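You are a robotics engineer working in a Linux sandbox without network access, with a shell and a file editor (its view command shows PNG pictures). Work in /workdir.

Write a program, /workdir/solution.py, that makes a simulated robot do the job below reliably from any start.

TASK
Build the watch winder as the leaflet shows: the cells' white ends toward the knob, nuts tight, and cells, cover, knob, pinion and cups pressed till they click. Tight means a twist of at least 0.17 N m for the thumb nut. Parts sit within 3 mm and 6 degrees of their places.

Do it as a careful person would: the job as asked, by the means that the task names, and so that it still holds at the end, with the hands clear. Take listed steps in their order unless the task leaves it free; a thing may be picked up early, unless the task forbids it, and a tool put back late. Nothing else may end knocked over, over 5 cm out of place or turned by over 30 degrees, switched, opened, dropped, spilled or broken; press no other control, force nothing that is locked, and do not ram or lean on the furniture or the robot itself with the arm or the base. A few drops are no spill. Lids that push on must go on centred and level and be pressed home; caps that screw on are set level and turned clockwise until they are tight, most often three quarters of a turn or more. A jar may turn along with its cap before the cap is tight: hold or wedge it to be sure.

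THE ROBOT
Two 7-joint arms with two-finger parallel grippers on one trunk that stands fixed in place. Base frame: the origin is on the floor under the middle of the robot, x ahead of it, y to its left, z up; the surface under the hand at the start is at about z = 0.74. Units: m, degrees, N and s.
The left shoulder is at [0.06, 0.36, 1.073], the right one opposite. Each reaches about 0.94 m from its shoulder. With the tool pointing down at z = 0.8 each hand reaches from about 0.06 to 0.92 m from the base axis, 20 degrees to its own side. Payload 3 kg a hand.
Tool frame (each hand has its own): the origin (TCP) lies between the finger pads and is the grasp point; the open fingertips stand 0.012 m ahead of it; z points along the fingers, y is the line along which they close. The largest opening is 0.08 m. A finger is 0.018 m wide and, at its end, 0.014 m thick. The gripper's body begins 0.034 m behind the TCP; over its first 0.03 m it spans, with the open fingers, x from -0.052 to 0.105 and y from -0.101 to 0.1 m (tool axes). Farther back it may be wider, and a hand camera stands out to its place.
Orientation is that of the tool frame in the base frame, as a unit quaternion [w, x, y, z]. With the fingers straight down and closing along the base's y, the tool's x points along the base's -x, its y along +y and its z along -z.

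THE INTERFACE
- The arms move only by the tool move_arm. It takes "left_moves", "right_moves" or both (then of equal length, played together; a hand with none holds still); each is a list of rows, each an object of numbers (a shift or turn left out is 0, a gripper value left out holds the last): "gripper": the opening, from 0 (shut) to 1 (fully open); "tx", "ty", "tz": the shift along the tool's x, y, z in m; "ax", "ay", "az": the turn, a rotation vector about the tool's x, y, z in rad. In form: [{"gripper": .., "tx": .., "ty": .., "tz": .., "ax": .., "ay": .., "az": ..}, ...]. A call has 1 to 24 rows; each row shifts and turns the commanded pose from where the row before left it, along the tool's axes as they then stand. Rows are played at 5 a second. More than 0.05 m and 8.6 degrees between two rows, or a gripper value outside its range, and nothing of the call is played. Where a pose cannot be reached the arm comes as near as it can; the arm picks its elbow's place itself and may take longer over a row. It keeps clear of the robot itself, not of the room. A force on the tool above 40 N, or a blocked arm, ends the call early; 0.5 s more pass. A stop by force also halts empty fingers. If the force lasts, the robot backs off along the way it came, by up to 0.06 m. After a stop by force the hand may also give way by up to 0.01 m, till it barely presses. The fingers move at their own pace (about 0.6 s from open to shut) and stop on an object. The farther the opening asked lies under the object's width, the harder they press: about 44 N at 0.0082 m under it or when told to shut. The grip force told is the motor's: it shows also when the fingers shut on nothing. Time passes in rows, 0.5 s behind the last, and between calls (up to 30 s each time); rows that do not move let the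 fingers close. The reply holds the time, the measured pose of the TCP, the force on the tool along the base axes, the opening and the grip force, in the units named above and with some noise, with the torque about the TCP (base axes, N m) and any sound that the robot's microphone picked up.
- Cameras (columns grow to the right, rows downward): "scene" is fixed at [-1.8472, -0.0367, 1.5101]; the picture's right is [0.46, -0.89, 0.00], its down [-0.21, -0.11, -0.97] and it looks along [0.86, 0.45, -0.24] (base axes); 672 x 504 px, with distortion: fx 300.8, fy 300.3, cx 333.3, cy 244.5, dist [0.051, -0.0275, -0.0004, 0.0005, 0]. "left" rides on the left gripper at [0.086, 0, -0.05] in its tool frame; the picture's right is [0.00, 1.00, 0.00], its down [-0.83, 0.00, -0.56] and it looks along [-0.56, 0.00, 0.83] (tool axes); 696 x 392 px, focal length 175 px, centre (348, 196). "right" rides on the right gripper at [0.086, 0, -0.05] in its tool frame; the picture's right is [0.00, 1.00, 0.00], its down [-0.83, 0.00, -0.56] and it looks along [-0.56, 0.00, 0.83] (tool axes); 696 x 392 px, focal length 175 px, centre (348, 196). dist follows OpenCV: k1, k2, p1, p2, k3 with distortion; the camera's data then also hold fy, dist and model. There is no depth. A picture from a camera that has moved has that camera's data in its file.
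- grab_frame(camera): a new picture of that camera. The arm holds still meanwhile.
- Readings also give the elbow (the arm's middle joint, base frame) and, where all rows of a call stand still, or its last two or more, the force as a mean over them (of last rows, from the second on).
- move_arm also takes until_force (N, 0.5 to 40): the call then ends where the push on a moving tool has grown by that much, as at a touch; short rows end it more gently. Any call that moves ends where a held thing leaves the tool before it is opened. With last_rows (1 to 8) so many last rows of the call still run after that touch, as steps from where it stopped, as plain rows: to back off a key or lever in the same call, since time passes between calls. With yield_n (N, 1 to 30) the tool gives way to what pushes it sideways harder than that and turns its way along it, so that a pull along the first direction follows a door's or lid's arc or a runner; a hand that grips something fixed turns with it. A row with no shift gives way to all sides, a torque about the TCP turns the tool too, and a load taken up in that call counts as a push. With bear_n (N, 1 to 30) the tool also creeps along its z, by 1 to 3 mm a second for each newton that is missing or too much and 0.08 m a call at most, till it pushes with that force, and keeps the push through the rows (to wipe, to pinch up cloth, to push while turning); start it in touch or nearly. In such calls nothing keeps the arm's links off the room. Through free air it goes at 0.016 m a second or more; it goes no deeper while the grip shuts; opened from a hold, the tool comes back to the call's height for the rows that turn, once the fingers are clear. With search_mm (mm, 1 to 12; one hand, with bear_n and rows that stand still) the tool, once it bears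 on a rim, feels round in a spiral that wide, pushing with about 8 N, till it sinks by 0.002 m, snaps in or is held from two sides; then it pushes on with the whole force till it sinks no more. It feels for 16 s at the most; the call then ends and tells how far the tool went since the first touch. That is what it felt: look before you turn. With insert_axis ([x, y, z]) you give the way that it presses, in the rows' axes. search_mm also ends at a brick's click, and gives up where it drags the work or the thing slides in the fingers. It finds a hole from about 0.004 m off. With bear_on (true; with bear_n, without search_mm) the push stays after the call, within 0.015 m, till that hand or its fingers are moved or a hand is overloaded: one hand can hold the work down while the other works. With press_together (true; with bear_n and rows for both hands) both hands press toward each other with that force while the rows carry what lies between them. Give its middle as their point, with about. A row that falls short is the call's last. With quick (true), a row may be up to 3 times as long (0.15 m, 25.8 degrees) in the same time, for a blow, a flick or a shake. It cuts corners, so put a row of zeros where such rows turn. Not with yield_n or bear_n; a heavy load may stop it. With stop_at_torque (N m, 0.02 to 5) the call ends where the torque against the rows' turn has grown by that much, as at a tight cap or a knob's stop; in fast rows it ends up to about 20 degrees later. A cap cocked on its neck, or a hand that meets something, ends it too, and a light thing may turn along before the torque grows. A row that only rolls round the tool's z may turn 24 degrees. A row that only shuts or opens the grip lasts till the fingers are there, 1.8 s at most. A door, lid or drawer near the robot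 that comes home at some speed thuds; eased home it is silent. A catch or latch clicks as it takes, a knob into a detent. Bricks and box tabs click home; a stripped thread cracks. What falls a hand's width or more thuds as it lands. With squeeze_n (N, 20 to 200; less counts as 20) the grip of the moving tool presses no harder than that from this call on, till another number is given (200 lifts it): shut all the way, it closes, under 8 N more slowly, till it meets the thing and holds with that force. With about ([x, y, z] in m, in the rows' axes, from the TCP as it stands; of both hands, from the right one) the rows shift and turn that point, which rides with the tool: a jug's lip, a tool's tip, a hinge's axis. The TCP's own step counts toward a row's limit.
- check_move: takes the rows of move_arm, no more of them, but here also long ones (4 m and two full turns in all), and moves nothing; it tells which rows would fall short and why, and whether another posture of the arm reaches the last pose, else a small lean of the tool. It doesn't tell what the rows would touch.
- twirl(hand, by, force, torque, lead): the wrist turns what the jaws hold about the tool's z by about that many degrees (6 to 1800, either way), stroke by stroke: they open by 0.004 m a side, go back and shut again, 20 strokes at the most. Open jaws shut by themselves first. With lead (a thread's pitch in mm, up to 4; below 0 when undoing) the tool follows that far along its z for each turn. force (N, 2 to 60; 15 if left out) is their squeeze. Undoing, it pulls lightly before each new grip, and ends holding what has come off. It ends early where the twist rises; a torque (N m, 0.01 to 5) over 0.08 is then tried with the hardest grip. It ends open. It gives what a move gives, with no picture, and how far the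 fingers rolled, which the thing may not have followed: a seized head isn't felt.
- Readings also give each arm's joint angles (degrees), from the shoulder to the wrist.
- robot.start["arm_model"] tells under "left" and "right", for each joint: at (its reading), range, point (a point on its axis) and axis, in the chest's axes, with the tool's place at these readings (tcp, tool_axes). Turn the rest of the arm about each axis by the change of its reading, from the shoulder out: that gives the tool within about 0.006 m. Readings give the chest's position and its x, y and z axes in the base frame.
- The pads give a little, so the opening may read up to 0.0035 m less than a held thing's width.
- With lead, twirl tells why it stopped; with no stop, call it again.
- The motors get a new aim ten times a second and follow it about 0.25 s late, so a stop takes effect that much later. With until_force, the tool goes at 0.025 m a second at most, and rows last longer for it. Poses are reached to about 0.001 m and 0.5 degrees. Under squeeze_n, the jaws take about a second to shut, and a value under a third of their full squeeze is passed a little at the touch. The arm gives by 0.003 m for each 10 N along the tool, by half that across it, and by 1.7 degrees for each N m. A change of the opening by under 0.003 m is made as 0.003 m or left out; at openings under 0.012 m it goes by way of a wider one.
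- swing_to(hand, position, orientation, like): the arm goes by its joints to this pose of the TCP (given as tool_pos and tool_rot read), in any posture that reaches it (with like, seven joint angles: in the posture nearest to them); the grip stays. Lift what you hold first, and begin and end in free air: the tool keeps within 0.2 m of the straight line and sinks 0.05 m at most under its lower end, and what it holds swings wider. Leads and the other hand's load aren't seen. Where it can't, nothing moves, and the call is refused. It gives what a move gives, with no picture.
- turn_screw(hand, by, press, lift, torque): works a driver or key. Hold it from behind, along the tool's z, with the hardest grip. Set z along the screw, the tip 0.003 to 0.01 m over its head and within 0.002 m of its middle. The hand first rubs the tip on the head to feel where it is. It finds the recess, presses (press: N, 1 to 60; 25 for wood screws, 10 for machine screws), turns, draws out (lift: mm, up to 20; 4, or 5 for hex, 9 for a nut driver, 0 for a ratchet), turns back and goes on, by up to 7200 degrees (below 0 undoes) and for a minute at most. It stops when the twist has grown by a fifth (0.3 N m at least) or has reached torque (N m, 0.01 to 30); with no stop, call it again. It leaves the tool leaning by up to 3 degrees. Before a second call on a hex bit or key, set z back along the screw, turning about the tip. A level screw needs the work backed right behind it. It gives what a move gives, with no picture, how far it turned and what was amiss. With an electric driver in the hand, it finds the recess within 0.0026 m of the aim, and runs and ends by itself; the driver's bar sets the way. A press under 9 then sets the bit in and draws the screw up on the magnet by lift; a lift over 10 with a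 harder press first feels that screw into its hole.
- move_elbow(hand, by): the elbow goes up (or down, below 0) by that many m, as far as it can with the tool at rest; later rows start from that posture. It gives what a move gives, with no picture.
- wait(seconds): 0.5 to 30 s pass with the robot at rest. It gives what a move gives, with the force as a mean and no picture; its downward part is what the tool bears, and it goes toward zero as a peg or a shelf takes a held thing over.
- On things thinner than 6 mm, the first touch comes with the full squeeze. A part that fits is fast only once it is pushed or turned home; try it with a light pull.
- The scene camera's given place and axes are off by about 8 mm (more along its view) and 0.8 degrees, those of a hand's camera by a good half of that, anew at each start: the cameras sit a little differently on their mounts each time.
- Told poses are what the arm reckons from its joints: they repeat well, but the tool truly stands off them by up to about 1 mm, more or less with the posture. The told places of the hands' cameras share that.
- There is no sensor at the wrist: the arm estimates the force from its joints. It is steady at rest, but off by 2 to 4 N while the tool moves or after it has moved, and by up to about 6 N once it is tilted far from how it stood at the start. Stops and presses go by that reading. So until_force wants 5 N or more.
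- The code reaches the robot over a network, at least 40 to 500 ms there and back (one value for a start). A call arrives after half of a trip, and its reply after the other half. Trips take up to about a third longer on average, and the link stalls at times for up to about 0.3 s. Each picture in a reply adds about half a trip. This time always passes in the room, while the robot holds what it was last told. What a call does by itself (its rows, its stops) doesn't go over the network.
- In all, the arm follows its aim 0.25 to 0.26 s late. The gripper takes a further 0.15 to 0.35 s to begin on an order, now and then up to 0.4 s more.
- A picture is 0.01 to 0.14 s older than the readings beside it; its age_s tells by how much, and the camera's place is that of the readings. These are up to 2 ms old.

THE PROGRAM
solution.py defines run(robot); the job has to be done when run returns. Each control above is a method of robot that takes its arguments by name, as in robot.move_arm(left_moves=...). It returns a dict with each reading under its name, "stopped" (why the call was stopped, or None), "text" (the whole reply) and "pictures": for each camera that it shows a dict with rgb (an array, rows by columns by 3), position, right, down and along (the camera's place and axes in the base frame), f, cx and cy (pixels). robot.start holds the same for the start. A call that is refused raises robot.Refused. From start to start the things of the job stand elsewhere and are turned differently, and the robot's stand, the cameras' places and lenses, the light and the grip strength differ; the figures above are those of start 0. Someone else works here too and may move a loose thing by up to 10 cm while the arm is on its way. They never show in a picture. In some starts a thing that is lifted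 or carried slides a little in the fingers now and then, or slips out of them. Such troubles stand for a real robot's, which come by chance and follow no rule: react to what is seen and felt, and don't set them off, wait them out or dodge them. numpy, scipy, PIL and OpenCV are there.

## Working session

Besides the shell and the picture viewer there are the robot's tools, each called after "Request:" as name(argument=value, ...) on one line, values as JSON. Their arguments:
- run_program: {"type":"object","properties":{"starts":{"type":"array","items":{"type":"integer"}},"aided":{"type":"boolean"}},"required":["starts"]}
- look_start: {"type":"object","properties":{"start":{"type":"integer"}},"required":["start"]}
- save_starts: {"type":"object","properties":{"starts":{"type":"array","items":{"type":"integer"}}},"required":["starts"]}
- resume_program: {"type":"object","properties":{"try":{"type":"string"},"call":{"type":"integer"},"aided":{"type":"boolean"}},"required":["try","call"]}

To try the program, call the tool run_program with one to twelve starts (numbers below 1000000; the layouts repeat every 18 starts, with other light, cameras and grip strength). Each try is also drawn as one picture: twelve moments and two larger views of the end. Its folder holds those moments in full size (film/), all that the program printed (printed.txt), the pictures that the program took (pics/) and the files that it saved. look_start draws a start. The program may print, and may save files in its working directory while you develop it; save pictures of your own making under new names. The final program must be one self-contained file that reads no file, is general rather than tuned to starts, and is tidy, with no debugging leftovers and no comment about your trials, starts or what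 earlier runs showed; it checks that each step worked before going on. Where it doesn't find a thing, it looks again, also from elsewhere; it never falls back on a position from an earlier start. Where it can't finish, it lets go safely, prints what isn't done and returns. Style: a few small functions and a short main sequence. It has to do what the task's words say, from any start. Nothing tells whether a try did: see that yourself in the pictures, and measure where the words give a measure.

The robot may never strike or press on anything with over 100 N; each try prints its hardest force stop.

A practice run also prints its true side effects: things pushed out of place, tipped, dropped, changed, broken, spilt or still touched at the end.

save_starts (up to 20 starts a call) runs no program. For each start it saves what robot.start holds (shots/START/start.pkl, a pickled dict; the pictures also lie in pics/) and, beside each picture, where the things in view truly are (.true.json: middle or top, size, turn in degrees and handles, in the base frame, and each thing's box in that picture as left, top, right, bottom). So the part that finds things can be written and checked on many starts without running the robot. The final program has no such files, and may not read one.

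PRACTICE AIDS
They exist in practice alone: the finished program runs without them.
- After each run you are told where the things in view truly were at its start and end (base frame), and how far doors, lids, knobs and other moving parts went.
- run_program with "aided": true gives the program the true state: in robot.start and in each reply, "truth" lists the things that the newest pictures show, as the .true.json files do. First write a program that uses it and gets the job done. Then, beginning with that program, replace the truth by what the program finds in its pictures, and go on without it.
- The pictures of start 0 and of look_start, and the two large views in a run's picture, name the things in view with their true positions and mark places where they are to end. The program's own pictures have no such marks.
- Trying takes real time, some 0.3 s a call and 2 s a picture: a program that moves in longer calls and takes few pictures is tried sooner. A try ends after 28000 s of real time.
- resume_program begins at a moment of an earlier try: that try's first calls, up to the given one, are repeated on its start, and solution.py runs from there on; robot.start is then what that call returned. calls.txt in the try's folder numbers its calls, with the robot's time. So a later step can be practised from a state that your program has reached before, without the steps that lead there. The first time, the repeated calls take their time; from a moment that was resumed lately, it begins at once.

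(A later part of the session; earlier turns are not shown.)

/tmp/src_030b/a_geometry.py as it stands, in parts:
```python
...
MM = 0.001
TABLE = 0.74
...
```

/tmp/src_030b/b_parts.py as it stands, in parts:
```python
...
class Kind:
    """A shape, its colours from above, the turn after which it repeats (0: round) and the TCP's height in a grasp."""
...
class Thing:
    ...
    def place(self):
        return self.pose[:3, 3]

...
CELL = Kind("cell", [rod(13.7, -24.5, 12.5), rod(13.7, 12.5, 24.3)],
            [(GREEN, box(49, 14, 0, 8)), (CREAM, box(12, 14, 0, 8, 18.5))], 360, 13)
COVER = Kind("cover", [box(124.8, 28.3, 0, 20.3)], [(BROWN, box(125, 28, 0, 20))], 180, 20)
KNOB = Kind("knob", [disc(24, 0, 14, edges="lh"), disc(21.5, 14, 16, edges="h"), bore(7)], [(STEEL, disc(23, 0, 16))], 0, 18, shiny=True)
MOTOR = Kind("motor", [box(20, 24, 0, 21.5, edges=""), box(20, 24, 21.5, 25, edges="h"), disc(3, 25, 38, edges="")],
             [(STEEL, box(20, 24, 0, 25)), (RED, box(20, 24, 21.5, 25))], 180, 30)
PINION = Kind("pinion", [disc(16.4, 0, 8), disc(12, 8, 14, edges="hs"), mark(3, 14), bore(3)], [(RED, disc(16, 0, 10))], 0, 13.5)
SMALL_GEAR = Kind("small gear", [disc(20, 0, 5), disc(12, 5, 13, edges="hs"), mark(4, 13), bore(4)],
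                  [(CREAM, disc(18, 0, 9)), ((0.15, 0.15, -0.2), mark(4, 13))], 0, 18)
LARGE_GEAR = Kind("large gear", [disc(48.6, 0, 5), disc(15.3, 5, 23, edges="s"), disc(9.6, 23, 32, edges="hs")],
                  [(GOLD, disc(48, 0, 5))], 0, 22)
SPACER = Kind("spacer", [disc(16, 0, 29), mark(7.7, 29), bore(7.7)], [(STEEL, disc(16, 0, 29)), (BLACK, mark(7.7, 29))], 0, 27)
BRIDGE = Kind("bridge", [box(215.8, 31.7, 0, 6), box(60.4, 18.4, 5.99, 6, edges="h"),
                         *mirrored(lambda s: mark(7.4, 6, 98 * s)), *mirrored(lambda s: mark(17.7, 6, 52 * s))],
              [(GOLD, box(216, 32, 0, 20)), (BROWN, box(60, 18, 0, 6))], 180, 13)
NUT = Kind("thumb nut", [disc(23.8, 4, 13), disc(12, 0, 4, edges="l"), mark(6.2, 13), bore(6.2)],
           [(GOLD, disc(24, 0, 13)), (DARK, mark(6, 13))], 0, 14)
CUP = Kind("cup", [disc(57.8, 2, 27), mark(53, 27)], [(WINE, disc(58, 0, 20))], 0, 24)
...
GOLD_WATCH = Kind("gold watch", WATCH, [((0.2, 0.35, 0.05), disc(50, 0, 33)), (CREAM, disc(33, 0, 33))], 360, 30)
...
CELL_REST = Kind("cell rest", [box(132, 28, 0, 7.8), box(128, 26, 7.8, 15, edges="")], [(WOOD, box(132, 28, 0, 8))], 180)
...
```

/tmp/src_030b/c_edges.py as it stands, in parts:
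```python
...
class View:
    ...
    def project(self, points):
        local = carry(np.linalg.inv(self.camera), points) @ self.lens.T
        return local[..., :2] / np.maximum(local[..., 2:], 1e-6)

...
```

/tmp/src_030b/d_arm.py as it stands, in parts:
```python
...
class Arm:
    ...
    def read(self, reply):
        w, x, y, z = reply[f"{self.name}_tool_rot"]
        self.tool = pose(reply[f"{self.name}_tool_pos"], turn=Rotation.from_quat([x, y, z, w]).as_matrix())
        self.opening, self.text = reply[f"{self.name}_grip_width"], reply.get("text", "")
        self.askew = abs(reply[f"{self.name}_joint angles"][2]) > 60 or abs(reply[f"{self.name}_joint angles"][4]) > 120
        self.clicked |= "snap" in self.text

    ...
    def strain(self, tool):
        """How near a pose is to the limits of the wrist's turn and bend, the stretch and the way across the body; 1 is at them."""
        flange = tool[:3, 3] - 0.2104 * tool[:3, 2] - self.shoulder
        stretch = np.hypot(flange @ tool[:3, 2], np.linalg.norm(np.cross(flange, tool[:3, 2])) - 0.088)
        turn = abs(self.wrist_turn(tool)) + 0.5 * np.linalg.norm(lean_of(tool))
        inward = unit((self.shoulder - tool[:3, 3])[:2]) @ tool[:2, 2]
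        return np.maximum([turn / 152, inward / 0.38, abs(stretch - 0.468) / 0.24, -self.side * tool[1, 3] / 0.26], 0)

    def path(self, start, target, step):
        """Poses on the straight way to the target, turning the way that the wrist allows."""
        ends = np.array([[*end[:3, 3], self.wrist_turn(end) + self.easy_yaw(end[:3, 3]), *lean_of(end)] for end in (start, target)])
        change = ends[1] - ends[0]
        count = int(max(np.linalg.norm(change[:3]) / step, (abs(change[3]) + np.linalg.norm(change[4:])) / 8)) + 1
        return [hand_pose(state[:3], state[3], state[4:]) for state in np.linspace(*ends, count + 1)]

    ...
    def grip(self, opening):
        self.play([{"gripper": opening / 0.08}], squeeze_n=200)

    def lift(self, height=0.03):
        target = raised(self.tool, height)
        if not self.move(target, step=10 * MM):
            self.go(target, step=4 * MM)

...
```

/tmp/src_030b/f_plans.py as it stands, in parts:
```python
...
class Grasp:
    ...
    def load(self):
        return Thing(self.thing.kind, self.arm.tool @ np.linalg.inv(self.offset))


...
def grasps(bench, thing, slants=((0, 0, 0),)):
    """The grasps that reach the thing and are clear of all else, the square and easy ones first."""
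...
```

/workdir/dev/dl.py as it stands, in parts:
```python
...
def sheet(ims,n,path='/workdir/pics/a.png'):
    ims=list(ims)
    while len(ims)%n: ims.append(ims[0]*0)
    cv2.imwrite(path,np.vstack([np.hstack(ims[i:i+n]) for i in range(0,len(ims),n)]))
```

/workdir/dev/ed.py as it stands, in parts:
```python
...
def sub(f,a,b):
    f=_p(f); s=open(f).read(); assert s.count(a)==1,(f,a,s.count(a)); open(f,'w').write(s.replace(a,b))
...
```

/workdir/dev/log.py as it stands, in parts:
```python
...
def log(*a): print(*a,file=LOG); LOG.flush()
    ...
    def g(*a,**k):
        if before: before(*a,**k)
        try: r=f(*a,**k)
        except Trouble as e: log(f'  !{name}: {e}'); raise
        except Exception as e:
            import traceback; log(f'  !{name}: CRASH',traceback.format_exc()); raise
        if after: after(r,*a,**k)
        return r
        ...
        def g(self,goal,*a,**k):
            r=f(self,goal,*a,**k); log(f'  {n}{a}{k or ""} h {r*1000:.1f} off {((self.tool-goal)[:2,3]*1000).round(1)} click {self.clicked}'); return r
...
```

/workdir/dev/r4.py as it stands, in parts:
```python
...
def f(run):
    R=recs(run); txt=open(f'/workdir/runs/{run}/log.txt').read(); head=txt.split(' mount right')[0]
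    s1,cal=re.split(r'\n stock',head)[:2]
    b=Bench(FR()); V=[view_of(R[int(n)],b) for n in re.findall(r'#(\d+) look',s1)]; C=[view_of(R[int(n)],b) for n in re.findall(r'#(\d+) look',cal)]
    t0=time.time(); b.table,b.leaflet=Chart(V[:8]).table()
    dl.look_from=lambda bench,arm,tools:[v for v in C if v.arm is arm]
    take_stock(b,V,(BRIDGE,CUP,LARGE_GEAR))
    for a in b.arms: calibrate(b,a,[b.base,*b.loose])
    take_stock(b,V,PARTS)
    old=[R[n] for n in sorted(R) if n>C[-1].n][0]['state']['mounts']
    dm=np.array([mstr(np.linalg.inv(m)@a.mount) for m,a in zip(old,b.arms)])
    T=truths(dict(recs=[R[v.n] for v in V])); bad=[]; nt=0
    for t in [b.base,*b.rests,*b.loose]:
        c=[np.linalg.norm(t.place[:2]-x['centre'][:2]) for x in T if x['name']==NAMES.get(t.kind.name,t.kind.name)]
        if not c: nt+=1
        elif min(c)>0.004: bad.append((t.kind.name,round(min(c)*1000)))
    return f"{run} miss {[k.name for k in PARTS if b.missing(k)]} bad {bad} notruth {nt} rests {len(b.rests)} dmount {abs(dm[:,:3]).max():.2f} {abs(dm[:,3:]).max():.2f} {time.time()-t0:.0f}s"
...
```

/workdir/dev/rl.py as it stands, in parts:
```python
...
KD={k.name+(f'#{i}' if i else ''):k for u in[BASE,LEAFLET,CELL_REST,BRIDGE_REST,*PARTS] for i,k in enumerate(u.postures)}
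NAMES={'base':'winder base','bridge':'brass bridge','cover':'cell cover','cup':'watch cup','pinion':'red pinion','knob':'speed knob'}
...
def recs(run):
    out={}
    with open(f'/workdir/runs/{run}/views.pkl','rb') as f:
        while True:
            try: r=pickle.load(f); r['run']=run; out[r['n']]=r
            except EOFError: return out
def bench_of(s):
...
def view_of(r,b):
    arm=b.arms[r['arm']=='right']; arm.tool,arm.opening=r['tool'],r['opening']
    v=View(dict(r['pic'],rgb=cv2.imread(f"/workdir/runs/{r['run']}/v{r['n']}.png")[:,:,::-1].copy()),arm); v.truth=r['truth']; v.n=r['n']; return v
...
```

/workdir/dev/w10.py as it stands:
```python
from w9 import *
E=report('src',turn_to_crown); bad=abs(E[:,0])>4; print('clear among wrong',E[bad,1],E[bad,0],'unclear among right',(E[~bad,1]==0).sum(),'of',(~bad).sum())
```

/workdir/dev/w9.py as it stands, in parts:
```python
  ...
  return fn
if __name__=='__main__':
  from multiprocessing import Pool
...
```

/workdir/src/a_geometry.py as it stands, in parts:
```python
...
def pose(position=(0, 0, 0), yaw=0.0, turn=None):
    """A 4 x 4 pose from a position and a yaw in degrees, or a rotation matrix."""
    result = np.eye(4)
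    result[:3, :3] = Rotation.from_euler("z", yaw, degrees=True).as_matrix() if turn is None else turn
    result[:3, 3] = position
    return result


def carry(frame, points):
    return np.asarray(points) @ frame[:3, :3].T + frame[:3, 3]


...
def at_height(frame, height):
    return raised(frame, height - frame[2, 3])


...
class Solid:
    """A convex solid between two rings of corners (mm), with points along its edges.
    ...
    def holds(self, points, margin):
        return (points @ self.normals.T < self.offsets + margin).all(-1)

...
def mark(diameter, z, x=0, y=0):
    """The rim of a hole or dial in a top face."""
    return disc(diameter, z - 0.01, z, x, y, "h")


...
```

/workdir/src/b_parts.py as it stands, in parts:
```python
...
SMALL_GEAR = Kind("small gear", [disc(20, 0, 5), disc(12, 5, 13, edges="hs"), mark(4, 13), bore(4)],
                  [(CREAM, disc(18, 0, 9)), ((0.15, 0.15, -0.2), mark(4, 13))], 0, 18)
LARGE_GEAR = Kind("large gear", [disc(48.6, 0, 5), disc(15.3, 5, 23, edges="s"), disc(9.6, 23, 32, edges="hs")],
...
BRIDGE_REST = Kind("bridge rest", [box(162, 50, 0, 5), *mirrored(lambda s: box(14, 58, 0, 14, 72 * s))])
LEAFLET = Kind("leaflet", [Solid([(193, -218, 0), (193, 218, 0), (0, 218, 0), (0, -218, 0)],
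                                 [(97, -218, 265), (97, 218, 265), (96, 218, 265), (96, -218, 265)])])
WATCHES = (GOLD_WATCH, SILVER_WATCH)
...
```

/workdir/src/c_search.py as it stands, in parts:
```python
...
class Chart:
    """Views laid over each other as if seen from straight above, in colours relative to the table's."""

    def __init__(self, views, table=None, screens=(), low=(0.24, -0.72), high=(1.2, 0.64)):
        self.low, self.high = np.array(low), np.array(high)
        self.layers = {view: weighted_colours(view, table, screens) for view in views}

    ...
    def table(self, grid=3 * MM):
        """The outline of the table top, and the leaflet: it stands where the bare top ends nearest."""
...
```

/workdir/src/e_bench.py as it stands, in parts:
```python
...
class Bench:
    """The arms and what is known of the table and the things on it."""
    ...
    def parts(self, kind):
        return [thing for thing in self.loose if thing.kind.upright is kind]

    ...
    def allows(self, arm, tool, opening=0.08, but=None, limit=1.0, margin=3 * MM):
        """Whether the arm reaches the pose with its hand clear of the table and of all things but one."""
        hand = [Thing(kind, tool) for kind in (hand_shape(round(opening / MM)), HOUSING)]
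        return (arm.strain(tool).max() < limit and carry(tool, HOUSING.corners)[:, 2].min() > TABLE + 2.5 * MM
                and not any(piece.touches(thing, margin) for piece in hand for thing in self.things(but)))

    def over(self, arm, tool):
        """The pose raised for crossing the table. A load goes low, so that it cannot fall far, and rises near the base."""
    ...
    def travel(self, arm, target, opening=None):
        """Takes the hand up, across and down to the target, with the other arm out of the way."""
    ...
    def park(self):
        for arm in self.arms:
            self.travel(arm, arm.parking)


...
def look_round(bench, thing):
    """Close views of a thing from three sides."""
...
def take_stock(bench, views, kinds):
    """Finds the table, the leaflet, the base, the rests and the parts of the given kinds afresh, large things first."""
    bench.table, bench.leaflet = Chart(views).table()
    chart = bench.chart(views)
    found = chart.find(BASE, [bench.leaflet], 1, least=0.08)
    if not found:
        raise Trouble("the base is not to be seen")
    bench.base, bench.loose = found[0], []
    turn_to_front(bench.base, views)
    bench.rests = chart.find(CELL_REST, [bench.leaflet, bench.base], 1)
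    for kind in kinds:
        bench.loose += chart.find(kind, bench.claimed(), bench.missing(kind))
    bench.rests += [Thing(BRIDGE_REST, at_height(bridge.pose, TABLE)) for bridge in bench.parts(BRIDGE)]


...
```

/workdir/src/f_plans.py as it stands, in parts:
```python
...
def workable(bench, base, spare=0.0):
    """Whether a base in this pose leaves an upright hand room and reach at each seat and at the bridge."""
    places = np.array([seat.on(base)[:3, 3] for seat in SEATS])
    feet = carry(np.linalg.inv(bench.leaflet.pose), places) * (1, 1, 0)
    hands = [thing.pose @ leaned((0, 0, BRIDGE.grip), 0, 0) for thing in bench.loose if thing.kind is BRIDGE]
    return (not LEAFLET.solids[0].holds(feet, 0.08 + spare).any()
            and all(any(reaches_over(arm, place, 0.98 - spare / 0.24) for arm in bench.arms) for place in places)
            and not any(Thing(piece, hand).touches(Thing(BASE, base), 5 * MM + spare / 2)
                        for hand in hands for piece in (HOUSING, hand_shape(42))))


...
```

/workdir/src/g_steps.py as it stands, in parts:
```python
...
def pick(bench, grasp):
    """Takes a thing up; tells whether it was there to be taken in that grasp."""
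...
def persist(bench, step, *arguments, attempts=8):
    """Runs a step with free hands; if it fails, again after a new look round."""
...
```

```bash
cd /workdir/dev; python3 - <<'E'
from ed import *
sub('c_search','low=(0.24, -0.72), high=(1.2, 0.64)):','low=(0.24, -0.72), high=(1.02, 0.64)):')
s=open('/workdir/src/e_bench.py').read().replace('Chart(views).table()','Chart(views, high=(1.2, 0.64)).table()'); open('/workdir/src/e_bench.py','w').write(s)
sub('b_parts','((0.15, 0.15, -0.2), mark(4, 13))], 0, 18)','((0.15, 0.15, -0.2), mark(4, 13))], 0, 19)')
sub('b_parts','''LEAFLET = Kind("leaflet", [Solid([(193, -218, 0), (193, 218, 0), (0, 218, 0), (0, -218, 0)],
                                 [(97, -218, 265), (97, 218, 265), (96, 218, 265), (96, -218, 265)])])''','''LEAFLET = Kind("leaflet", [Solid([(193, -226, 0), (193, 226, 0), (-3, 226, 0), (-3, -226, 0)],
                                 [(97, -226, 265), (97, 226, 265), (93, 226, 265), (93, -226, 265)])])''')
sub('f_plans','holds(feet, 0.08 + spare)','holds(feet, 0.077 + spare)')
E
sed -i 's/Chart(V\[:8\]).table()/Chart(V[:8],high=(1.2,0.64)).table()/' r4.py
cat > x7.py <<'E'

# ======== development: drop parts on other things and look at them
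def run(robot):
    bench=Bench(robot); rng=np.random.default_rng(int(robot.start['left_tool_pos'][0]*1e4))
    persist(bench,lambda b:None)
    kinds=[CELL,CELL,KNOB,MOTOR,PINION,SMALL_GEAR,SMALL_GEAR,LARGE_GEAR,SPACER,SPACER,NUT,NUT,CUP,COVER,GOLD_WATCH]; rng.shuffle(kinds)
    rest=[r for r in bench.rests if r.kind is CELL_REST][0]; br=bench.parts(BRIDGE)[0]; u=lambda a:rng.uniform(-a,a)
    T=[('cellrest',rest.pose,(45+u(20),u(14))),('bridge',br.pose,(70+u(30),u(25))),('base',bench.base.pose,(70+u(25),u(40))),('bridge',br.pose,(-60+u(30),u(25))),
       ('base',bench.base.pose,(-70+u(25),u(40))),('cellrest',rest.pose,(-50+u(20),u(14))),('base',bench.base.pose,(u(15),u(40)))]
    for name,frame,(x,y) in T:
        P=carry(frame,np.array([x,y,0])*MM); P[2]=TABLE
        for kind in list(kinds):
            if kind in (COVER,CUP,GOLD_WATCH) and name=='cellrest': continue
            opts=[(g,pose(P,yaw)@g.offset) for part in bench.parts(kind) for g in itertools.islice(grasps(bench,part),6) for yaw in rng.permutation(12)*30]
            opts=[(g,t) for g,t in opts if g.arm.strain(bench.over(g.arm,t)).max()<0.95 and bench.allows(g.arm,at_height(t,TABLE+0.1),margin=0.01)]
            if not opts: continue
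            kinds.remove(kind); g,t=opts[0]; arm=g.arm
            try:
                if not pick(bench,g): continue
                bench.travel(arm,bench.over(arm,t)); load=g.load; arm.grasp=None; arm.grip(min(0.08,arm.opening+6*MM)); arm.lift()
                n0=DEV['n']; look_round(bench,Thing(kind,pose(P+(0,0,0.03 if name=='base' else 0.012))))
                log(f' PERCH {n0} {DEV["n"]} |{kind.name}|{name}|{load.place.round(4).tolist()}')
            except Trouble as e:
                log(' TROUBLE',e); arm.grasp=None
            break
    bench.park()
E
cd ..; dev/build.sh dev/log.py dev/x7.py
```

```text
1531 solution.py
```

Request:
run_program(starts=[0,1,3,4,5,6,9,12,13,15,16,17], aided=true)

```text
start 0: the program ran to its end; ended at 446 s after 265 calls; force stops 0; side effects: none; picture: runs/031_start0/film.png
truly, at the start (base frame, m): winder base middle [0.734, -0.092, 0.775], turned -3.0 degrees; motor middle [0.567, 0.404, 0.759], turned -148.0 degrees; small gear middle [0.799, 0.18, 0.747], turned 75.0 degrees; large gear middle [0.615, 0.145, 0.756], turned 5.0 degrees; spacer middle [0.665, 0.271, 0.754], turned 48.0 degrees; small gear middle [0.485, 0.216, 0.747], turned 93.0 degrees; large gear middle [0.861, 0.376, 0.756], turned -44.0 degrees; spacer middle [0.596, 0.209, 0.754], turned -27.0 degrees; brass bridge middle [0.523, -0.037, 0.757], turned -89.0 degrees; gold watch middle [0.724, -0.333, 0.758], turned -140.0 degrees; silver watch middle [0.789, -0.22, 0.758], turned -177.0 degrees; cell middle [0.785, 0.374, 0.747], turned -129.0 degrees; cell middle [0.735, 0.134, 0.747], turned -7.0 degrees; cell cover middle [0.494, 0.376, 0.75], turned 111.0 degrees; red pinion middle [0.725, 0.202, 0.747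], turned -119.0 degrees; thumb nut middle [0.831, -0.283, 0.747], turned -54.0 degrees
truly, at the end (base frame, m): winder base middle [0.734, -0.092, 0.775], turned -3.0 degrees; motor middle [0.446, -0.116, 0.75], turned 156.0 degrees; small gear middle [0.799, 0.18, 0.747], turned 75.0 degrees; large gear middle [0.668, 0.198, 0.756], turned 12.0 degrees; spacer middle [0.57, 0.229, 0.748], turned -11.0 degrees; small gear middle [0.485, 0.216, 0.747], turned 93.0 degrees; large gear middle [0.861, 0.376, 0.756], turned -44.0 degrees; spacer middle [0.654, -0.111, 0.776], turned -87.0 degrees; brass bridge middle [0.523, -0.037, 0.757], turned -89.0 degrees; gold watch middle [0.724, -0.333, 0.758], turned -140.0 degrees; silver watch middle [0.789, -0.22, 0.758], turned -177.0 degrees; cell middle [0.785, 0.374, 0.747], turned -129.0 degrees; cell middle [0.534, 0.072, 0.747], turned -1.0 degrees; cell cover middle [0.494, 0.376, 0.75], turned 111.0 degrees; red pinion middle [0.725, 0.202, 0.747], turned -119.0 degrees; watch cup middle [0.735, 0.001, 0.754], turned 122.0 degrees

start 1: the program ran to its end; ended at 561 s after 294 calls; force stops 0; side effects: none; picture: runs/031_start1/film.png
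truly, at the start (base frame, m): winder base middle [0.656, -0.024, 0.775], turned -98.0 degrees; motor middle [0.596, 0.284, 0.759], turned -85.0 degrees; small gear middle [0.616, 0.157, 0.747], turned 136.0 degrees; large gear middle [0.81, 0.112, 0.756], turned 15.0 degrees; spacer middle [0.477, 0.098, 0.754], turned 154.0 degrees; small gear middle [0.576, 0.416, 0.747], turned 31.0 degrees; large gear middle [0.512, 0.41, 0.756], turned 129.0 degrees; spacer middle [0.755, 0.121, 0.754], turned -95.0 degrees; brass bridge middle [0.535, -0.03, 0.757], turned -90.0 degrees; gold watch middle [0.807, -0.05, 0.758], turned 118.0 degrees; silver watch middle [0.792, -0.252, 0.758], turned -68.0 degrees; cell middle [0.679, 0.382, 0.747], turned 10.0 degrees; cell middle [0.54, 0.327, 0.747], turned -11.0 degrees; cell cover middle [0.706, 0.22, 0.75], turned -73.0 degrees; red pinion middle [0.649, 0.278, 0.747], turned 163.0 degrees; thumb nut middle [0.831, -0.122, 0.747], turned -52.0 degrees
truly, at the end (base frame, m): winder base middle [0.656, -0.024, 0.775], turned -98.0 degrees; motor middle [0.596, 0.284, 0.759], turned -85.0 degrees; small gear middle [0.481, 0.148, 0.747], turned -96.0 degrees; large gear middle [0.81, 0.112, 0.756], turned 15.0 degrees; spacer middle [0.528, -0.069, 0.774], turned 124.0 degrees; spacer middle [0.755, 0.121, 0.754], turned -95.0 degrees; brass bridge middle [0.535, -0.03, 0.757], turned -90.0 degrees; gold watch middle [0.807, -0.05, 0.758], turned 118.0 degrees; silver watch middle [0.792, -0.252, 0.758], turned -68.0 degrees; cell middle [0.648, -0.088, 0.769], turned 150.0 degrees; cell middle [0.54, 0.327, 0.747], turned -11.0 degrees; cell cover middle [0.643, -0.001, 0.779], turned 70.0 degrees; red pinion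 middle [0.649, 0.278, 0.747], turned 163.0 degrees; thumb nut middle [0.831, -0.122, 0.747], turned -52.0 degrees; watch cup middle [0.497, 0.059, 0.764], turned -145.0 degrees; thumb nut middle [0.537, 0.234, 0.755], turned 168.0 degrees

start 3: the program ran to its end; ended at 501 s after 297 calls; force stops 0; side effects: none; picture: runs/031_start3/film.png
truly, at the start (base frame, m): winder base middle [0.578, -0.262, 0.775], turned -12.0 degrees; motor middle [0.318, -0.014, 0.759], turned 167.0 degrees; small gear middle [0.552, -0.088, 0.747], turned 140.0 degrees; large gear middle [0.516, 0.031, 0.756], turned -19.0 degrees; spacer middle [0.452, 0.047, 0.754], turned 54.0 degrees; small gear middle [0.465, 0.233, 0.747], turned 145.0 degrees; large gear middle [0.391, 0.174, 0.756], turned 19.0 degrees; spacer middle [0.582, 0.187, 0.754], turned -32.0 degrees; brass bridge middle [0.373, -0.18, 0.757], turned -86.0 degrees; gold watch middle [0.521, -0.576, 0.758], turned 38.0 degrees; silver watch middle [0.762, -0.459, 0.758], turned 16.0 degrees; cell middle [0.735, 0.112, 0.747], turned 111.0 degrees; cell middle [0.468, -0.143, 0.747], turned 171.0 degrees; cell cover middle [0.382, 0.331, 0.75], turned 138.0 degrees; red pinion middle [0.59, 0.12, 0.747], turned -83.0 degrees; thumb nut middle [0.523, -0.37, 0.747], turned 168.0 degrees
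truly, at the end (base frame, m): winder base middle [0.578, -0.262, 0.775], turned -12.0 degrees; motor middle [0.396, 0.015, 0.767], turned -118.0 degrees; small gear middle [0.388, 0.089, 0.754], turned 143.0 degrees; large gear middle [0.516, 0.031, 0.756], turned -19.0 degrees; spacer middle [0.416, -0.247, 0.755], turned 103.0 degrees; small gear middle [0.465, 0.233, 0.747], turned 145.0 degrees; large gear middle [0.391, 0.174, 0.756], turned 19.0 degrees; spacer middle [0.582, 0.187, 0.754], turned -32.0 degrees; brass bridge middle [0.373, -0.18, 0.757], turned -86.0 degrees; gold watch middle [0.521, -0.576, 0.758], turned 38.0 degrees; silver watch middle [0.762, -0.459, 0.758], turned 16.0 degrees; cell middle [0.508, -0.228, 0.769], turned 30.0 degrees; cell middle [0.377, -0.119, 0.767], turned 148.0 degrees; cell cover middle [0.382, 0.331, 0.75], turned 138.0 degrees; red pinion middle [0.583, -0.239, 0.755], turned -116.0 degrees; thumb nut middle [0.523, -0.37, 0.747], turned 168.0 degrees

start 4: the program ran to its end; ended at 449 s after 259 calls; force stops 0; side effects: none; picture: runs/031_start4/film.png
truly, at the start (base frame, m): winder base middle [0.724, -0.105, 0.775], turned -163.0 degrees; motor middle [0.7, 0.18, 0.759], turned 71.0 degrees; small gear middle [0.693, 0.017, 0.747], turned -67.0 degrees; large gear middle [0.591, 0.374, 0.756], turned -88.0 degrees; spacer middle [0.783, 0.133, 0.754], turned 71.0 degrees; small gear middle [0.724, 0.347, 0.747], turned -160.0 degrees; large gear middle [0.498, 0.249, 0.756], turned 73.0 degrees; spacer middle [0.837, 0.042, 0.754], turned -107.0 degrees; brass bridge middle [0.54, -0.099, 0.757], turned -97.0 degrees; gold watch middle [0.512, -0.421, 0.758], turned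 178.0 degrees; silver watch middle [0.785, -0.345, 0.758], turned 159.0 degrees; cell middle [0.656, 0.229, 0.747], turned -157.0 degrees; cell middle [0.485, 0.144, 0.747], turned -116.0 degrees; cell cover middle [0.592, 0.228, 0.75], turned -85.0 degrees; red pinion middle [0.615, 0.124, 0.747], turned 62.0 degrees; thumb nut middle [0.872, -0.296, 0.747], turned -128.0 degrees
truly, at the end (base frame, m): winder base middle [0.724, -0.105, 0.775], turned -163.0 degrees; motor middle [0.515, 0.16, 0.75], turned 80.0 degrees; small gear middle [0.716, -0.075, 0.783], turned -98.0 degrees; large gear middle [0.591, 0.374, 0.756], turned -88.0 degrees; spacer middle [0.783, 0.133, 0.754], turned 71.0 degrees; small gear middle [0.484, 0.01, 0.747], turned -118.0 degrees; large gear middle [0.498, 0.249, 0.756], turned 73.0 degrees; spacer middle [0.837, 0.042, 0.754], turned -107.0 degrees; brass bridge middle [0.54, -0.099, 0.757], turned -97.0 degrees; gold watch middle [0.512, -0.421, 0.758], turned 178.0 degrees; silver watch middle [0.785, -0.345, 0.758], turned 159.0 degrees; cell middle [0.635, -0.123, 0.769], turned 120.0 degrees; cell middle [0.464, 0.151, 0.747], turned -111.0 degrees; cell cover middle [0.578, -0.057, 0.766], turned 29.0 degrees; red pinion middle [0.538, -0.159, 0.767], turned 2.0 degrees; thumb nut middle [0.872, -0.296, 0.747], turned -128.0 degrees

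start 5: the program ran to its end; ended at 563 s after 299 calls; force stops 0; side effects: winder motor on the floor; picture: runs/031_start5/film.png
truly, at the start (base frame, m): winder base middle [0.647, -0.077, 0.775], turned -88.0 degrees; motor middle [0.638, 0.248, 0.759], turned 71.0 degrees; small gear middle [0.776, 0.329, 0.747], turned -106.0 degrees; large gear middle [0.852, 0.325, 0.756], turned 80.0 degrees; spacer middle [0.712, 0.189, 0.754], turned -54.0 degrees; small gear middle [0.694, 0.335, 0.747], turned -126.0 degrees; large gear middle [0.562, 0.42, 0.756], turned -94.0 degrees; spacer middle [0.482, 0.121, 0.754], turned 20.0 degrees; brass bridge middle [0.492, -0.032, 0.757], turned -90.0 degrees; gold watch middle [0.755, -0.515, 0.758], turned -32.0 degrees; silver watch middle [0.785, -0.408, 0.758], turned -35.0 degrees; cell middle [0.769, 0.075, 0.747], turned -45.0 degrees; cell middle [0.807, -0.149, 0.747], turned 47.0 degrees; cell cover middle [0.532, 0.295, 0.75], turned -112.0 degrees; red pinion middle [0.775, -0.068, 0.747], turned 105.0 degrees; thumb nut middle [0.635, -0.307, 0.747], turned -63.0 degrees
truly, at the end (base frame, m): winder base middle [0.647, -0.077, 0.775], turned -88.0 degrees; small gear middle [0.655, -0.002, 0.769], turned 134.0 degrees; large gear middle [0.852, 0.325, 0.756], turned 80.0 degrees; spacer middle [0.712, 0.189, 0.754], turned -54.0 degrees; small gear middle [0.694, 0.335, 0.747], turned -126.0 degrees; large gear middle [0.535, 0.104, 0.769], turned -63.0 degrees; spacer middle [0.482, 0.121, 0.754], turned 20.0 degrees; brass bridge middle [0.492, -0.032, 0.757], turned -90.0 degrees; gold watch middle [0.755, -0.515, 0.758], turned -32.0 degrees; silver watch middle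 [0.785, -0.408, 0.758], turned -35.0 degrees; cell middle [0.499, 0.164, 0.747], turned 62.0 degrees; cell middle [0.807, -0.149, 0.747], turned 47.0 degrees; cell cover middle [0.718, -0.068, 0.775], turned 169.0 degrees; red pinion middle [0.813, -0.07, 0.747], turned 77.0 degrees; thumb nut middle [0.635, -0.307, 0.747], turned -63.0 degrees; watch cup middle [0.636, -0.168, 0.782], turned -150.0 degrees

start 6: the program ran to its end; ended at 546 s after 285 calls; force stops 0; side effects: none; picture: runs/031_start6/film.png
truly, at the start (base frame, m): winder base middle [0.677, -0.019, 0.775], turned -89.0 degrees; motor middle [0.49, -0.18, 0.759], turned 2.0 degrees; small gear middle [0.822, 0.022, 0.747], turned 164.0 degrees; large gear middle [0.783, -0.041, 0.756], turned -2.0 degrees; spacer middle [0.812, 0.277, 0.754], turned 6.0 degrees; small gear middle [0.498, 0.274, 0.747], turned -96.0 degrees; large gear middle [0.665, 0.284, 0.756], turned 58.0 degrees; spacer middle [0.585, 0.162, 0.754], turned -145.0 degrees; brass bridge middle [0.531, -0.016, 0.757], turned -87.0 degrees; gold watch middle [0.722, -0.247, 0.758], turned 170.0 degrees; silver watch middle [0.83, -0.291, 0.758], turned 132.0 degrees; cell middle [0.651, 0.445, 0.747], turned 35.0 degrees; cell middle [0.529, 0.402, 0.747], turned 51.0 degrees; cell cover middle [0.772, 0.183, 0.75], turned -112.0 degrees; red pinion middle [0.797, 0.089, 0.747], turned -67.0 degrees; thumb nut middle [0.588, -0.385, 0.747], turned -112.0 degrees
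truly, at the end (base frame, m): winder base middle [0.677, -0.019, 0.775], turned -89.0 degrees; motor middle [0.49, -0.18, 0.759], turned 2.0 degrees; small gear middle [0.822, 0.022, 0.747], turned 164.0 degrees; large gear middle [0.783, -0.041, 0.756], turned -2.0 degrees; spacer middle [0.538, 0.166, 0.756], turned -9.0 degrees; small gear middle [0.523, 0.315, 0.748], turned -141.0 degrees; large gear middle [0.527, 0.073, 0.776], turned 87.0 degrees; spacer middle [0.529, -0.102, 0.774], turned -114.0 degrees; brass bridge middle [0.531, -0.016, 0.757], turned -87.0 degrees; gold watch middle [0.722, -0.247, 0.758], turned 170.0 degrees; silver watch middle [0.83, -0.291, 0.758], turned 132.0 degrees; cell middle [0.651, 0.445, 0.747], turned 35.0 degrees; cell middle [0.529, 0.402, 0.747], turned 51.0 degrees; cell cover middle [0.693, 0.041, 0.788], turned 138.0 degrees; thumb nut middle [0.671, -0.059, 0.768], turned -175.0 degrees; watch cup middle [0.727, -0.099, 0.776], turned 23.0 degrees

start 9: the program ran to its end; ended at 458 s after 285 calls; force stops 0; side effects: none; picture: runs/031_start9/film.png
truly, at the start (base frame, m): winder base middle [0.625, -0.181, 0.775], turned -102.0 degrees; motor middle [0.525, 0.181, 0.759], turned -46.0 degrees; small gear middle [0.341, 0.07, 0.747], turned -110.0 degrees; large gear middle [0.593, 0.149, 0.756], turned -114.0 degrees; spacer middle [0.564, 0.024, 0.754], turned -140.0 degrees; small gear middle [0.598, -0.028, 0.747], turned -153.0 degrees; large gear middle [0.665, 0.058, 0.756], turned -41.0 degrees; spacer middle [0.583, 0.277, 0.754], turned -2.0 degrees; brass bridge middle [0.362, -0.108, 0.757], turned -91.0 degrees; gold watch middle [0.457, -0.49, 0.758],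 turned 11.0 degrees; silver watch middle [0.556, -0.461, 0.758], turned -127.0 degrees; cell middle [0.729, 0.209, 0.747], turned -44.0 degrees; cell middle [0.449, 0.093, 0.747], turned 98.0 degrees; cell cover middle [0.391, 0.256, 0.75], turned -132.0 degrees; red pinion middle [0.501, -0.079, 0.747], turned -16.0 degrees; watch cup middle [0.469, -0.375, 0.754], turned -171.0 degrees
truly, at the end (base frame, m): winder base middle [0.625, -0.181, 0.775], turned -102.0 degrees; motor middle [0.525, 0.181, 0.759], turned -46.0 degrees; large gear middle [0.593, 0.149, 0.756], turned -114.0 degrees; spacer middle [0.564, 0.024, 0.754], turned -140.0 degrees; small gear middle [0.619, -0.193, 0.768], turned 39.0 degrees; large gear middle [0.665, 0.058, 0.756], turned -41.0 degrees; spacer middle [0.583, 0.277, 0.754], turned -2.0 degrees; brass bridge middle [0.362, -0.108, 0.757], turned -91.0 degrees; gold watch middle [0.457, -0.49, 0.758], turned 11.0 degrees; silver watch middle [0.556, -0.461, 0.758], turned -127.0 degrees; cell middle [0.226, -0.014, 0.053], turned -50.0 degrees; cell middle [0.449, 0.093, 0.747], turned 98.0 degrees; cell cover middle [0.708, -0.257, 0.75], turned -109.0 degrees; red pinion middle [0.643, -0.104, 0.769], turned -136.0 degrees; thumb nut middle [0.346, -0.525, 0.747], turned 179.0 degrees; watch cup middle [0.469, -0.375, 0.754], turned -171.0 degrees

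start 12: the program ran to its end; ended at 453 s after 281 calls; force stops 0; side effects: winder pinion on the floor; picture: runs/031_start12/film.png
truly, at the start (base frame, m): winder base middle [0.664, -0.072, 0.775], turned 95.0 degrees; motor middle [0.827, -0.029, 0.759], turned 68.0 degrees; small gear middle [0.552, 0.035, 0.747], turned -84.0 degrees; large gear middle [0.852, 0.223, 0.756], turned -151.0 degrees; spacer middle [0.6, 0.351, 0.754], turned 81.0 degrees; small gear middle [0.72, 0.26, 0.747], turned -26.0 degrees; large gear middle [0.796, 0.406, 0.756], turned -58.0 degrees; spacer middle [0.641, 0.44, 0.754], turned -98.0 degrees; brass bridge middle [0.495, -0.095, 0.757], turned -89.0 degrees; gold watch middle [0.488, -0.256, 0.758], turned -92.0 degrees; silver watch middle [0.692, -0.318, 0.758], turned -136.0 degrees; cell middle [0.642, 0.156, 0.747], turned 91.0 degrees; cell middle [0.705, 0.207, 0.747], turned 175.0 degrees; cell cover middle [0.579, 0.287, 0.75], turned -25.0 degrees; red pinion middle [0.49, 0.093, 0.747], turned 21.0 degrees; thumb nut middle [0.792, -0.416, 0.747], turned 140.0 degrees
truly, at the end (base frame, m): winder base middle [0.664, -0.072, 0.775], turned 95.0 degrees; motor middle [0.827, -0.029, 0.759], turned 68.0 degrees; small gear middle [0.552, 0.035, 0.747], turned -84.0 degrees; large gear middle [0.852, 0.223, 0.756], turned -151.0 degrees; spacer middle [0.6, 0.351, 0.754], turned 81.0 degrees; small gear middle [0.702, -0.11, 0.776], turned 55.0 degrees; large gear middle [0.552, 0.105, 0.769], turned -88.0 degrees; spacer middle [0.534, 0.231, 0.748], turned -144.0 degrees; brass bridge middle [0.495, -0.095, 0.757], turned -89.0 degrees; gold watch middle [0.488, -0.256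, 0.758], turned -92.0 degrees; silver watch middle [0.692, -0.318, 0.758], turned -136.0 degrees; cell middle [0.642, 0.156, 0.747], turned 91.0 degrees; cell middle [0.705, 0.207, 0.747], turned 175.0 degrees; cell cover middle [0.483, -0.014, 0.77], turned 180.0 degrees; thumb nut middle [0.662, 0.019, 0.769], turned -69.0 degrees; watch cup middle [0.592, -0.286, 0.754], turned -2.0 degrees

start 13: the program ran to its end; ended at 483 s after 218 calls; force stops 0; side effects: none; picture: runs/031_start13/film.png
truly, at the start (base frame, m): winder base middle [0.761, 0.02, 0.775], turned -33.0 degrees; motor middle [0.822, -0.131, 0.759], turned 77.0 degrees; small gear middle [0.737, 0.351, 0.747], turned -116.0 degrees; large gear middle [0.765, 0.25, 0.756], turned -41.0 degrees; spacer middle [0.807, 0.173, 0.754], turned 85.0 degrees; small gear middle [0.67, 0.432, 0.747], turned 112.0 degrees; large gear middle [0.885, 0.385, 0.756], turned -111.0 degrees; spacer middle [0.856, 0.224, 0.754], turned 45.0 degrees; brass bridge middle [0.585, -0.019, 0.757], turned -88.0 degrees; gold watch middle [0.786, -0.282, 0.758], turned 130.0 degrees; silver watch middle [0.892, -0.198, 0.758], turned 99.0 degrees; cell middle [0.549, 0.329, 0.747], turned -70.0 degrees; cell middle [0.677, 0.233, 0.747], turned -121.0 degrees; cell cover middle [0.789, 0.496, 0.75], turned 27.0 degrees; red pinion middle [0.529, 0.211, 0.747], turned 158.0 degrees; thumb nut middle [0.615, -0.157, 0.747], turned -73.0 degrees
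truly, at the end (base frame, m): winder base middle [0.761, 0.02, 0.775], turned -33.0 degrees; motor middle [0.822, -0.131, 0.759], turned 77.0 degrees; small gear middle [0.737, 0.351, 0.747], turned -116.0 degrees; large gear middle [0.853, 0.297, 0.756], turned -40.0 degrees; spacer middle [0.807, 0.173, 0.754], turned 85.0 degrees; small gear middle [0.765, 0.082, 0.769], turned 118.0 degrees; large gear middle [0.885, 0.385, 0.756], turned -111.0 degrees; spacer middle [0.856, 0.224, 0.754], turned 45.0 degrees; brass bridge middle [0.585, -0.019, 0.757], turned -88.0 degrees; cell middle [0.549, 0.329, 0.747], turned -70.0 degrees; cell middle [0.624, 0.234, 0.751], turned 169.0 degrees; cell cover middle [0.789, 0.496, 0.75], turned 27.0 degrees; red pinion middle [0.621, 0.147, 0.747], turned -93.0 degrees; thumb nut middle [0.579, -0.055, 0.766], turned -74.0 degrees; watch cup middle [0.892, -0.346, 0.754], turned 76.0 degrees; thumb nut middle [0.625, 0.046, 0.746], turned -35.0 degrees

start 15: the program ran to its end; ended at 508 s after 297 calls; force stops 0; side effects: none; picture: runs/031_start15/film.png
truly, at the start (base frame, m): winder base middle [0.617, 0.059, 0.775], turned -5.0 degrees; motor middle [0.611, 0.173, 0.759], turned 124.0 degrees; small gear middle [0.487, 0.289, 0.747], turned 20.0 degrees; large gear middle [0.737, 0.334, 0.756], turned 151.0 degrees; spacer middle [0.727, 0.167, 0.754], turned -23.0 degrees; small gear middle [0.661, 0.244, 0.747], turned 99.0 degrees; large gear middle [0.661, 0.472, 0.756], turned 25.0 degrees; spacer middle [0.407, 0.288, 0.754], turned -171.0 degrees; brass bridge middle [0.397, 0.001, 0.757], turned -86.0 degrees; gold watch middle [0.629, -0.102, 0.758], turned -119.0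 degrees; silver watch middle [0.692, -0.402, 0.758], turned 46.0 degrees; cell middle [0.686, 0.186, 0.747], turned 75.0 degrees; cell middle [0.552, 0.217, 0.747], turned -28.0 degrees; cell cover middle [0.512, 0.404, 0.75], turned 38.0 degrees; red pinion middle [0.49, 0.188, 0.747], turned 64.0 degrees; thumb nut middle [0.452, -0.26, 0.747], turned 93.0 degrees
truly, at the end (base frame, m): winder base middle [0.617, 0.059, 0.775], turned -5.0 degrees; motor middle [0.611, 0.173, 0.759], turned 124.0 degrees; small gear middle [0.487, 0.289, 0.747], turned 20.0 degrees; large gear middle [0.737, 0.334, 0.756], turned 151.0 degrees; spacer middle [0.727, 0.167, 0.754], turned -23.0 degrees; small gear middle [0.441, 0.239, 0.754], turned -16.0 degrees; large gear middle [0.661, 0.472, 0.756], turned 25.0 degrees; spacer middle [0.75, 0.022, 0.748], turned 162.0 degrees; brass bridge middle [0.397, 0.001, 0.757], turned -86.0 degrees; gold watch middle [0.629, -0.102, 0.758], turned -119.0 degrees; silver watch middle [0.692, -0.402, 0.758], turned 46.0 degrees; cell middle [0.388, -0.082, 0.767], turned -90.0 degrees; cell middle [0.656, -0.228, 0.747], turned -140.0 degrees; cell cover middle [0.607, 0.053, 0.781], turned -129.0 degrees; red pinion middle [0.49, 0.188, 0.747], turned 64.0 degrees; thumb nut middle [0.452, -0.26, 0.747], turned 93.0 degrees

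start 16: the program ran to its end; ended at 521 s after 310 calls; force stops 0; side effects: none; picture: runs/031_start16/film.png
truly, at the start (base frame, m): winder base middle [0.51, -0.115, 0.775], turned 92.0 degrees; motor middle [0.608, 0.137, 0.759], turned -22.0 degrees; large gear middle [0.631, 0.353, 0.756], turned -141.0 degrees; spacer middle [0.493, 0.48, 0.754], turned 82.0 degrees; large gear middle [0.625, 0.239, 0.756], turned 171.0 degrees; brass bridge middle [0.374, -0.053, 0.757], turned -74.0 degrees; gold watch middle [0.586, -0.299, 0.758], turned 24.0 degrees; silver watch middle [0.636, -0.096, 0.758], turned -66.0 degrees; cell middle [0.474, 0.386, 0.747], turned -32.0 degrees; cell middle [0.462, 0.166, 0.747], turned 34.0 degrees; cell cover middle [0.506, 0.286, 0.75], turned -97.0 degrees; watch cup middle [0.44, -0.439, 0.754], turned 83.0 degrees; thumb nut middle [0.53, -0.418, 0.747], turned 136.0 degrees; speed knob middle [0.686, -0.361, 0.748], turned -25.0 degrees; leaflet middle [0.805, -0.032, 0.873], turned -93.0 degrees; bridge rest middle [0.374, -0.053, 0.747], turned -74.0 degrees
truly, at the end (base frame, m): winder base middle [0.51, -0.115, 0.775], turned 92.0 degrees; motor middle [0.694, 0.156, 0.759], turned -21.0 degrees; small gear middle [0.329, 0.206, 0.747], turned -76.0 degrees; large gear middle [0.407, 0.121, 0.762], turned 162.0 degrees; spacer middle [0.414, -0.102, 0.759], turned 111.0 degrees; small gear middle [0.331, 0.106, 0.747], turned 28.0 degrees; large gear middle [0.625, 0.239, 0.756], turned 171.0 degrees; spacer middle [0.335, 0.278, 0.754], turned 110.0 degrees; brass bridge middle [0.374, -0.053, 0.757], turned -74.0 degrees; gold watch middle [0.586, -0.299, 0.758], turned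 24.0 degrees; silver watch middle [0.636, -0.096, 0.758], turned -66.0 degrees; cell middle [0.525, -0.079, 0.769], turned -99.0 degrees; cell middle [0.462, 0.166, 0.747], turned 34.0 degrees; cell cover middle [0.506, 0.286, 0.75], turned -97.0 degrees; red pinion middle [0.396, 0.233, 0.755], turned 178.0 degrees; thumb nut middle [0.347, 0.034, 0.766], turned 149.0 degrees

start 17: the program ran to its end; ended at 463 s after 289 calls; force stops 0; side effects: none; picture: runs/031_start17/film.png
truly, at the start (base frame, m): winder base middle [0.787, -0.193, 0.775], turned -80.0 degrees; motor middle [0.924, 0.169, 0.759], turned -122.0 degrees; small gear middle [0.622, -0.095, 0.747], turned -120.0 degrees; large gear middle [0.835, 0.107, 0.756], turned 41.0 degrees; spacer middle [0.669, 0.201, 0.754], turned -39.0 degrees; small gear middle [0.701, 0.107, 0.747], turned 66.0 degrees; large gear middle [0.577, 0.261, 0.756], turned -73.0 degrees; spacer middle [0.619, 0.184, 0.754], turned 25.0 degrees; brass bridge middle [0.53, -0.113, 0.757], turned -90.0 degrees; gold watch middle [0.553, -0.524, 0.758], turned -42.0 degrees; silver watch middle [0.785, -0.545, 0.758], turned -177.0 degrees; cell middle [0.528, 0.206, 0.747], turned 7.0 degrees; cell middle [0.708, -0.003, 0.747], turned -11.0 degrees; cell cover middle [0.744, 0.303, 0.75], turned 46.0 degrees; red pinion middle [0.493, 0.281, 0.747], turned -10.0 degrees; thumb nut middle [0.583, -0.31, 0.747], turned 170.0 degrees
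truly, at the end (base frame, m): winder base middle [0.787, -0.193, 0.775], turned -80.0 degrees; motor middle [0.924, 0.169, 0.759], turned -122.0 degrees; small gear middle [0.622, -0.095, 0.747], turned -120.0 degrees; large gear middle [0.835, 0.107, 0.756], turned 41.0 degrees; spacer middle [0.52, -0.169, 0.774], turned 51.0 degrees; small gear middle [0.701, 0.107, 0.747], turned 66.0 degrees; large gear middle [0.533, 0.057, 0.767], turned -73.0 degrees; spacer middle [0.619, 0.184, 0.754], turned 25.0 degrees; brass bridge middle [0.53, -0.113, 0.757], turned -90.0 degrees; gold watch middle [0.529, -0.586, 0.758], turned -42.0 degrees; silver watch middle [0.785, -0.545, 0.758], turned -177.0 degrees; cell middle [0.549, 0.134, 0.755], turned 150.0 degrees; cell middle [0.486, -0.014, 0.765], turned -23.0 degrees; cell cover middle [0.744, 0.303, 0.75], turned 46.0 degrees; red pinion middle [0.493, 0.281, 0.747], turned -10.0 degrees; thumb nut middle [0.836, -0.274, 0.768], turned -9.0 degrees
```

```bash
cd /workdir/dev; grep -h -E 'TROUBLE|CRASH' ../runs/031_*/log.txt | sort | uniq -c; cat > p1.py <<'E'
from rl import *
import re
def items():
    out=[]
    for d in sorted(glob.glob('/workdir/runs/031_*')):
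        run=os.path.basename(d); R=recs(run); prev=[]
        for m in re.finditer(r'PERCH (\d+) (\d+) \|(.*?)\|(.*?)\|(.*)',open(d+'/log.txt').read()):
            rs=[R[n] for n in sorted(R) if int(m[1])<n<=int(m[2])]
            if not rs: continue
            kind=KD[m[3]]; p=np.array(eval(m[5])); b=bench_of(rs[0]['state'])
            c=[t for r in rs for t in r['truth'] if t['name']==NAMES.get(kind.name,kind.name) and np.linalg.norm(np.array(t['centre'][:2])-p[:2])<0.15 and t['centre'][2]>0.7
               and not any(np.linalg.norm(o.place[:2]-t['centre'][:2])<0.006 for o in b.parts(kind)) and not any(np.linalg.norm(np.array(o)-t['centre'])<0.006 for o in prev)]
            t=min(c[::-1],key=lambda t:np.linalg.norm(np.array(t['centre'][:2])-p[:2])) if c else None
            if t: prev.append(t['centre'])
            out.append(dict(key=f'{run[9:]}:{m[2]}',recs=rs,kind=m[3],on=m[4],p=p,truth=t))
    return out
def crop(v,P,half,sz=150):
    c=v.project(P); r=half*175/carry(np.linalg.inv(v.camera),P)[2]; k=sz/(2*r)
    M=np.array([[k,0,sz/2-k*c[0]],[0,k,sz/2-k*c[1]]]); return cv2.warpAffine(v.image[...,::-1].astype(np.uint8),M,(sz,sz),flags=cv2.INTER_CUBIC)
def load(it):
    b=bench_of(it['recs'][0]['state']); return b,[view_of(r,b) for r in it['recs']]
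if __name__=='__main__':
    I=items(); pickle.dump(I,open('/tmp/perch.pkl','wb')); ims=[]
    for it in sorted(I,key=lambda it:it['on']):
        b,V=load(it); t=it['truth']; P=np.array(t['centre']) if t else it['p']*(1,1,0)+(0,0,0.76)
        im=crop(V[len(V)//2],P,0.06 if it['kind'] in('cover','cup') else 0.045,130)
        cv2.putText(im,f"{it['key']} {it['kind'][:7]}",(2,10),0,0.35,(0,255,255))
        if t: cv2.putText(im,f"t{t['tilt']} z{t['foot_top_z'][0]*1000-740:.0f} d{np.linalg.norm(P[:2]-it['p'][:2])*1000:.0f}",(2,126),0,0.35,(0,255,255))
        ims.append(im)
    print(len(I)); sheet(ims,11)
E
python3 p1.py
```

```text
80
```

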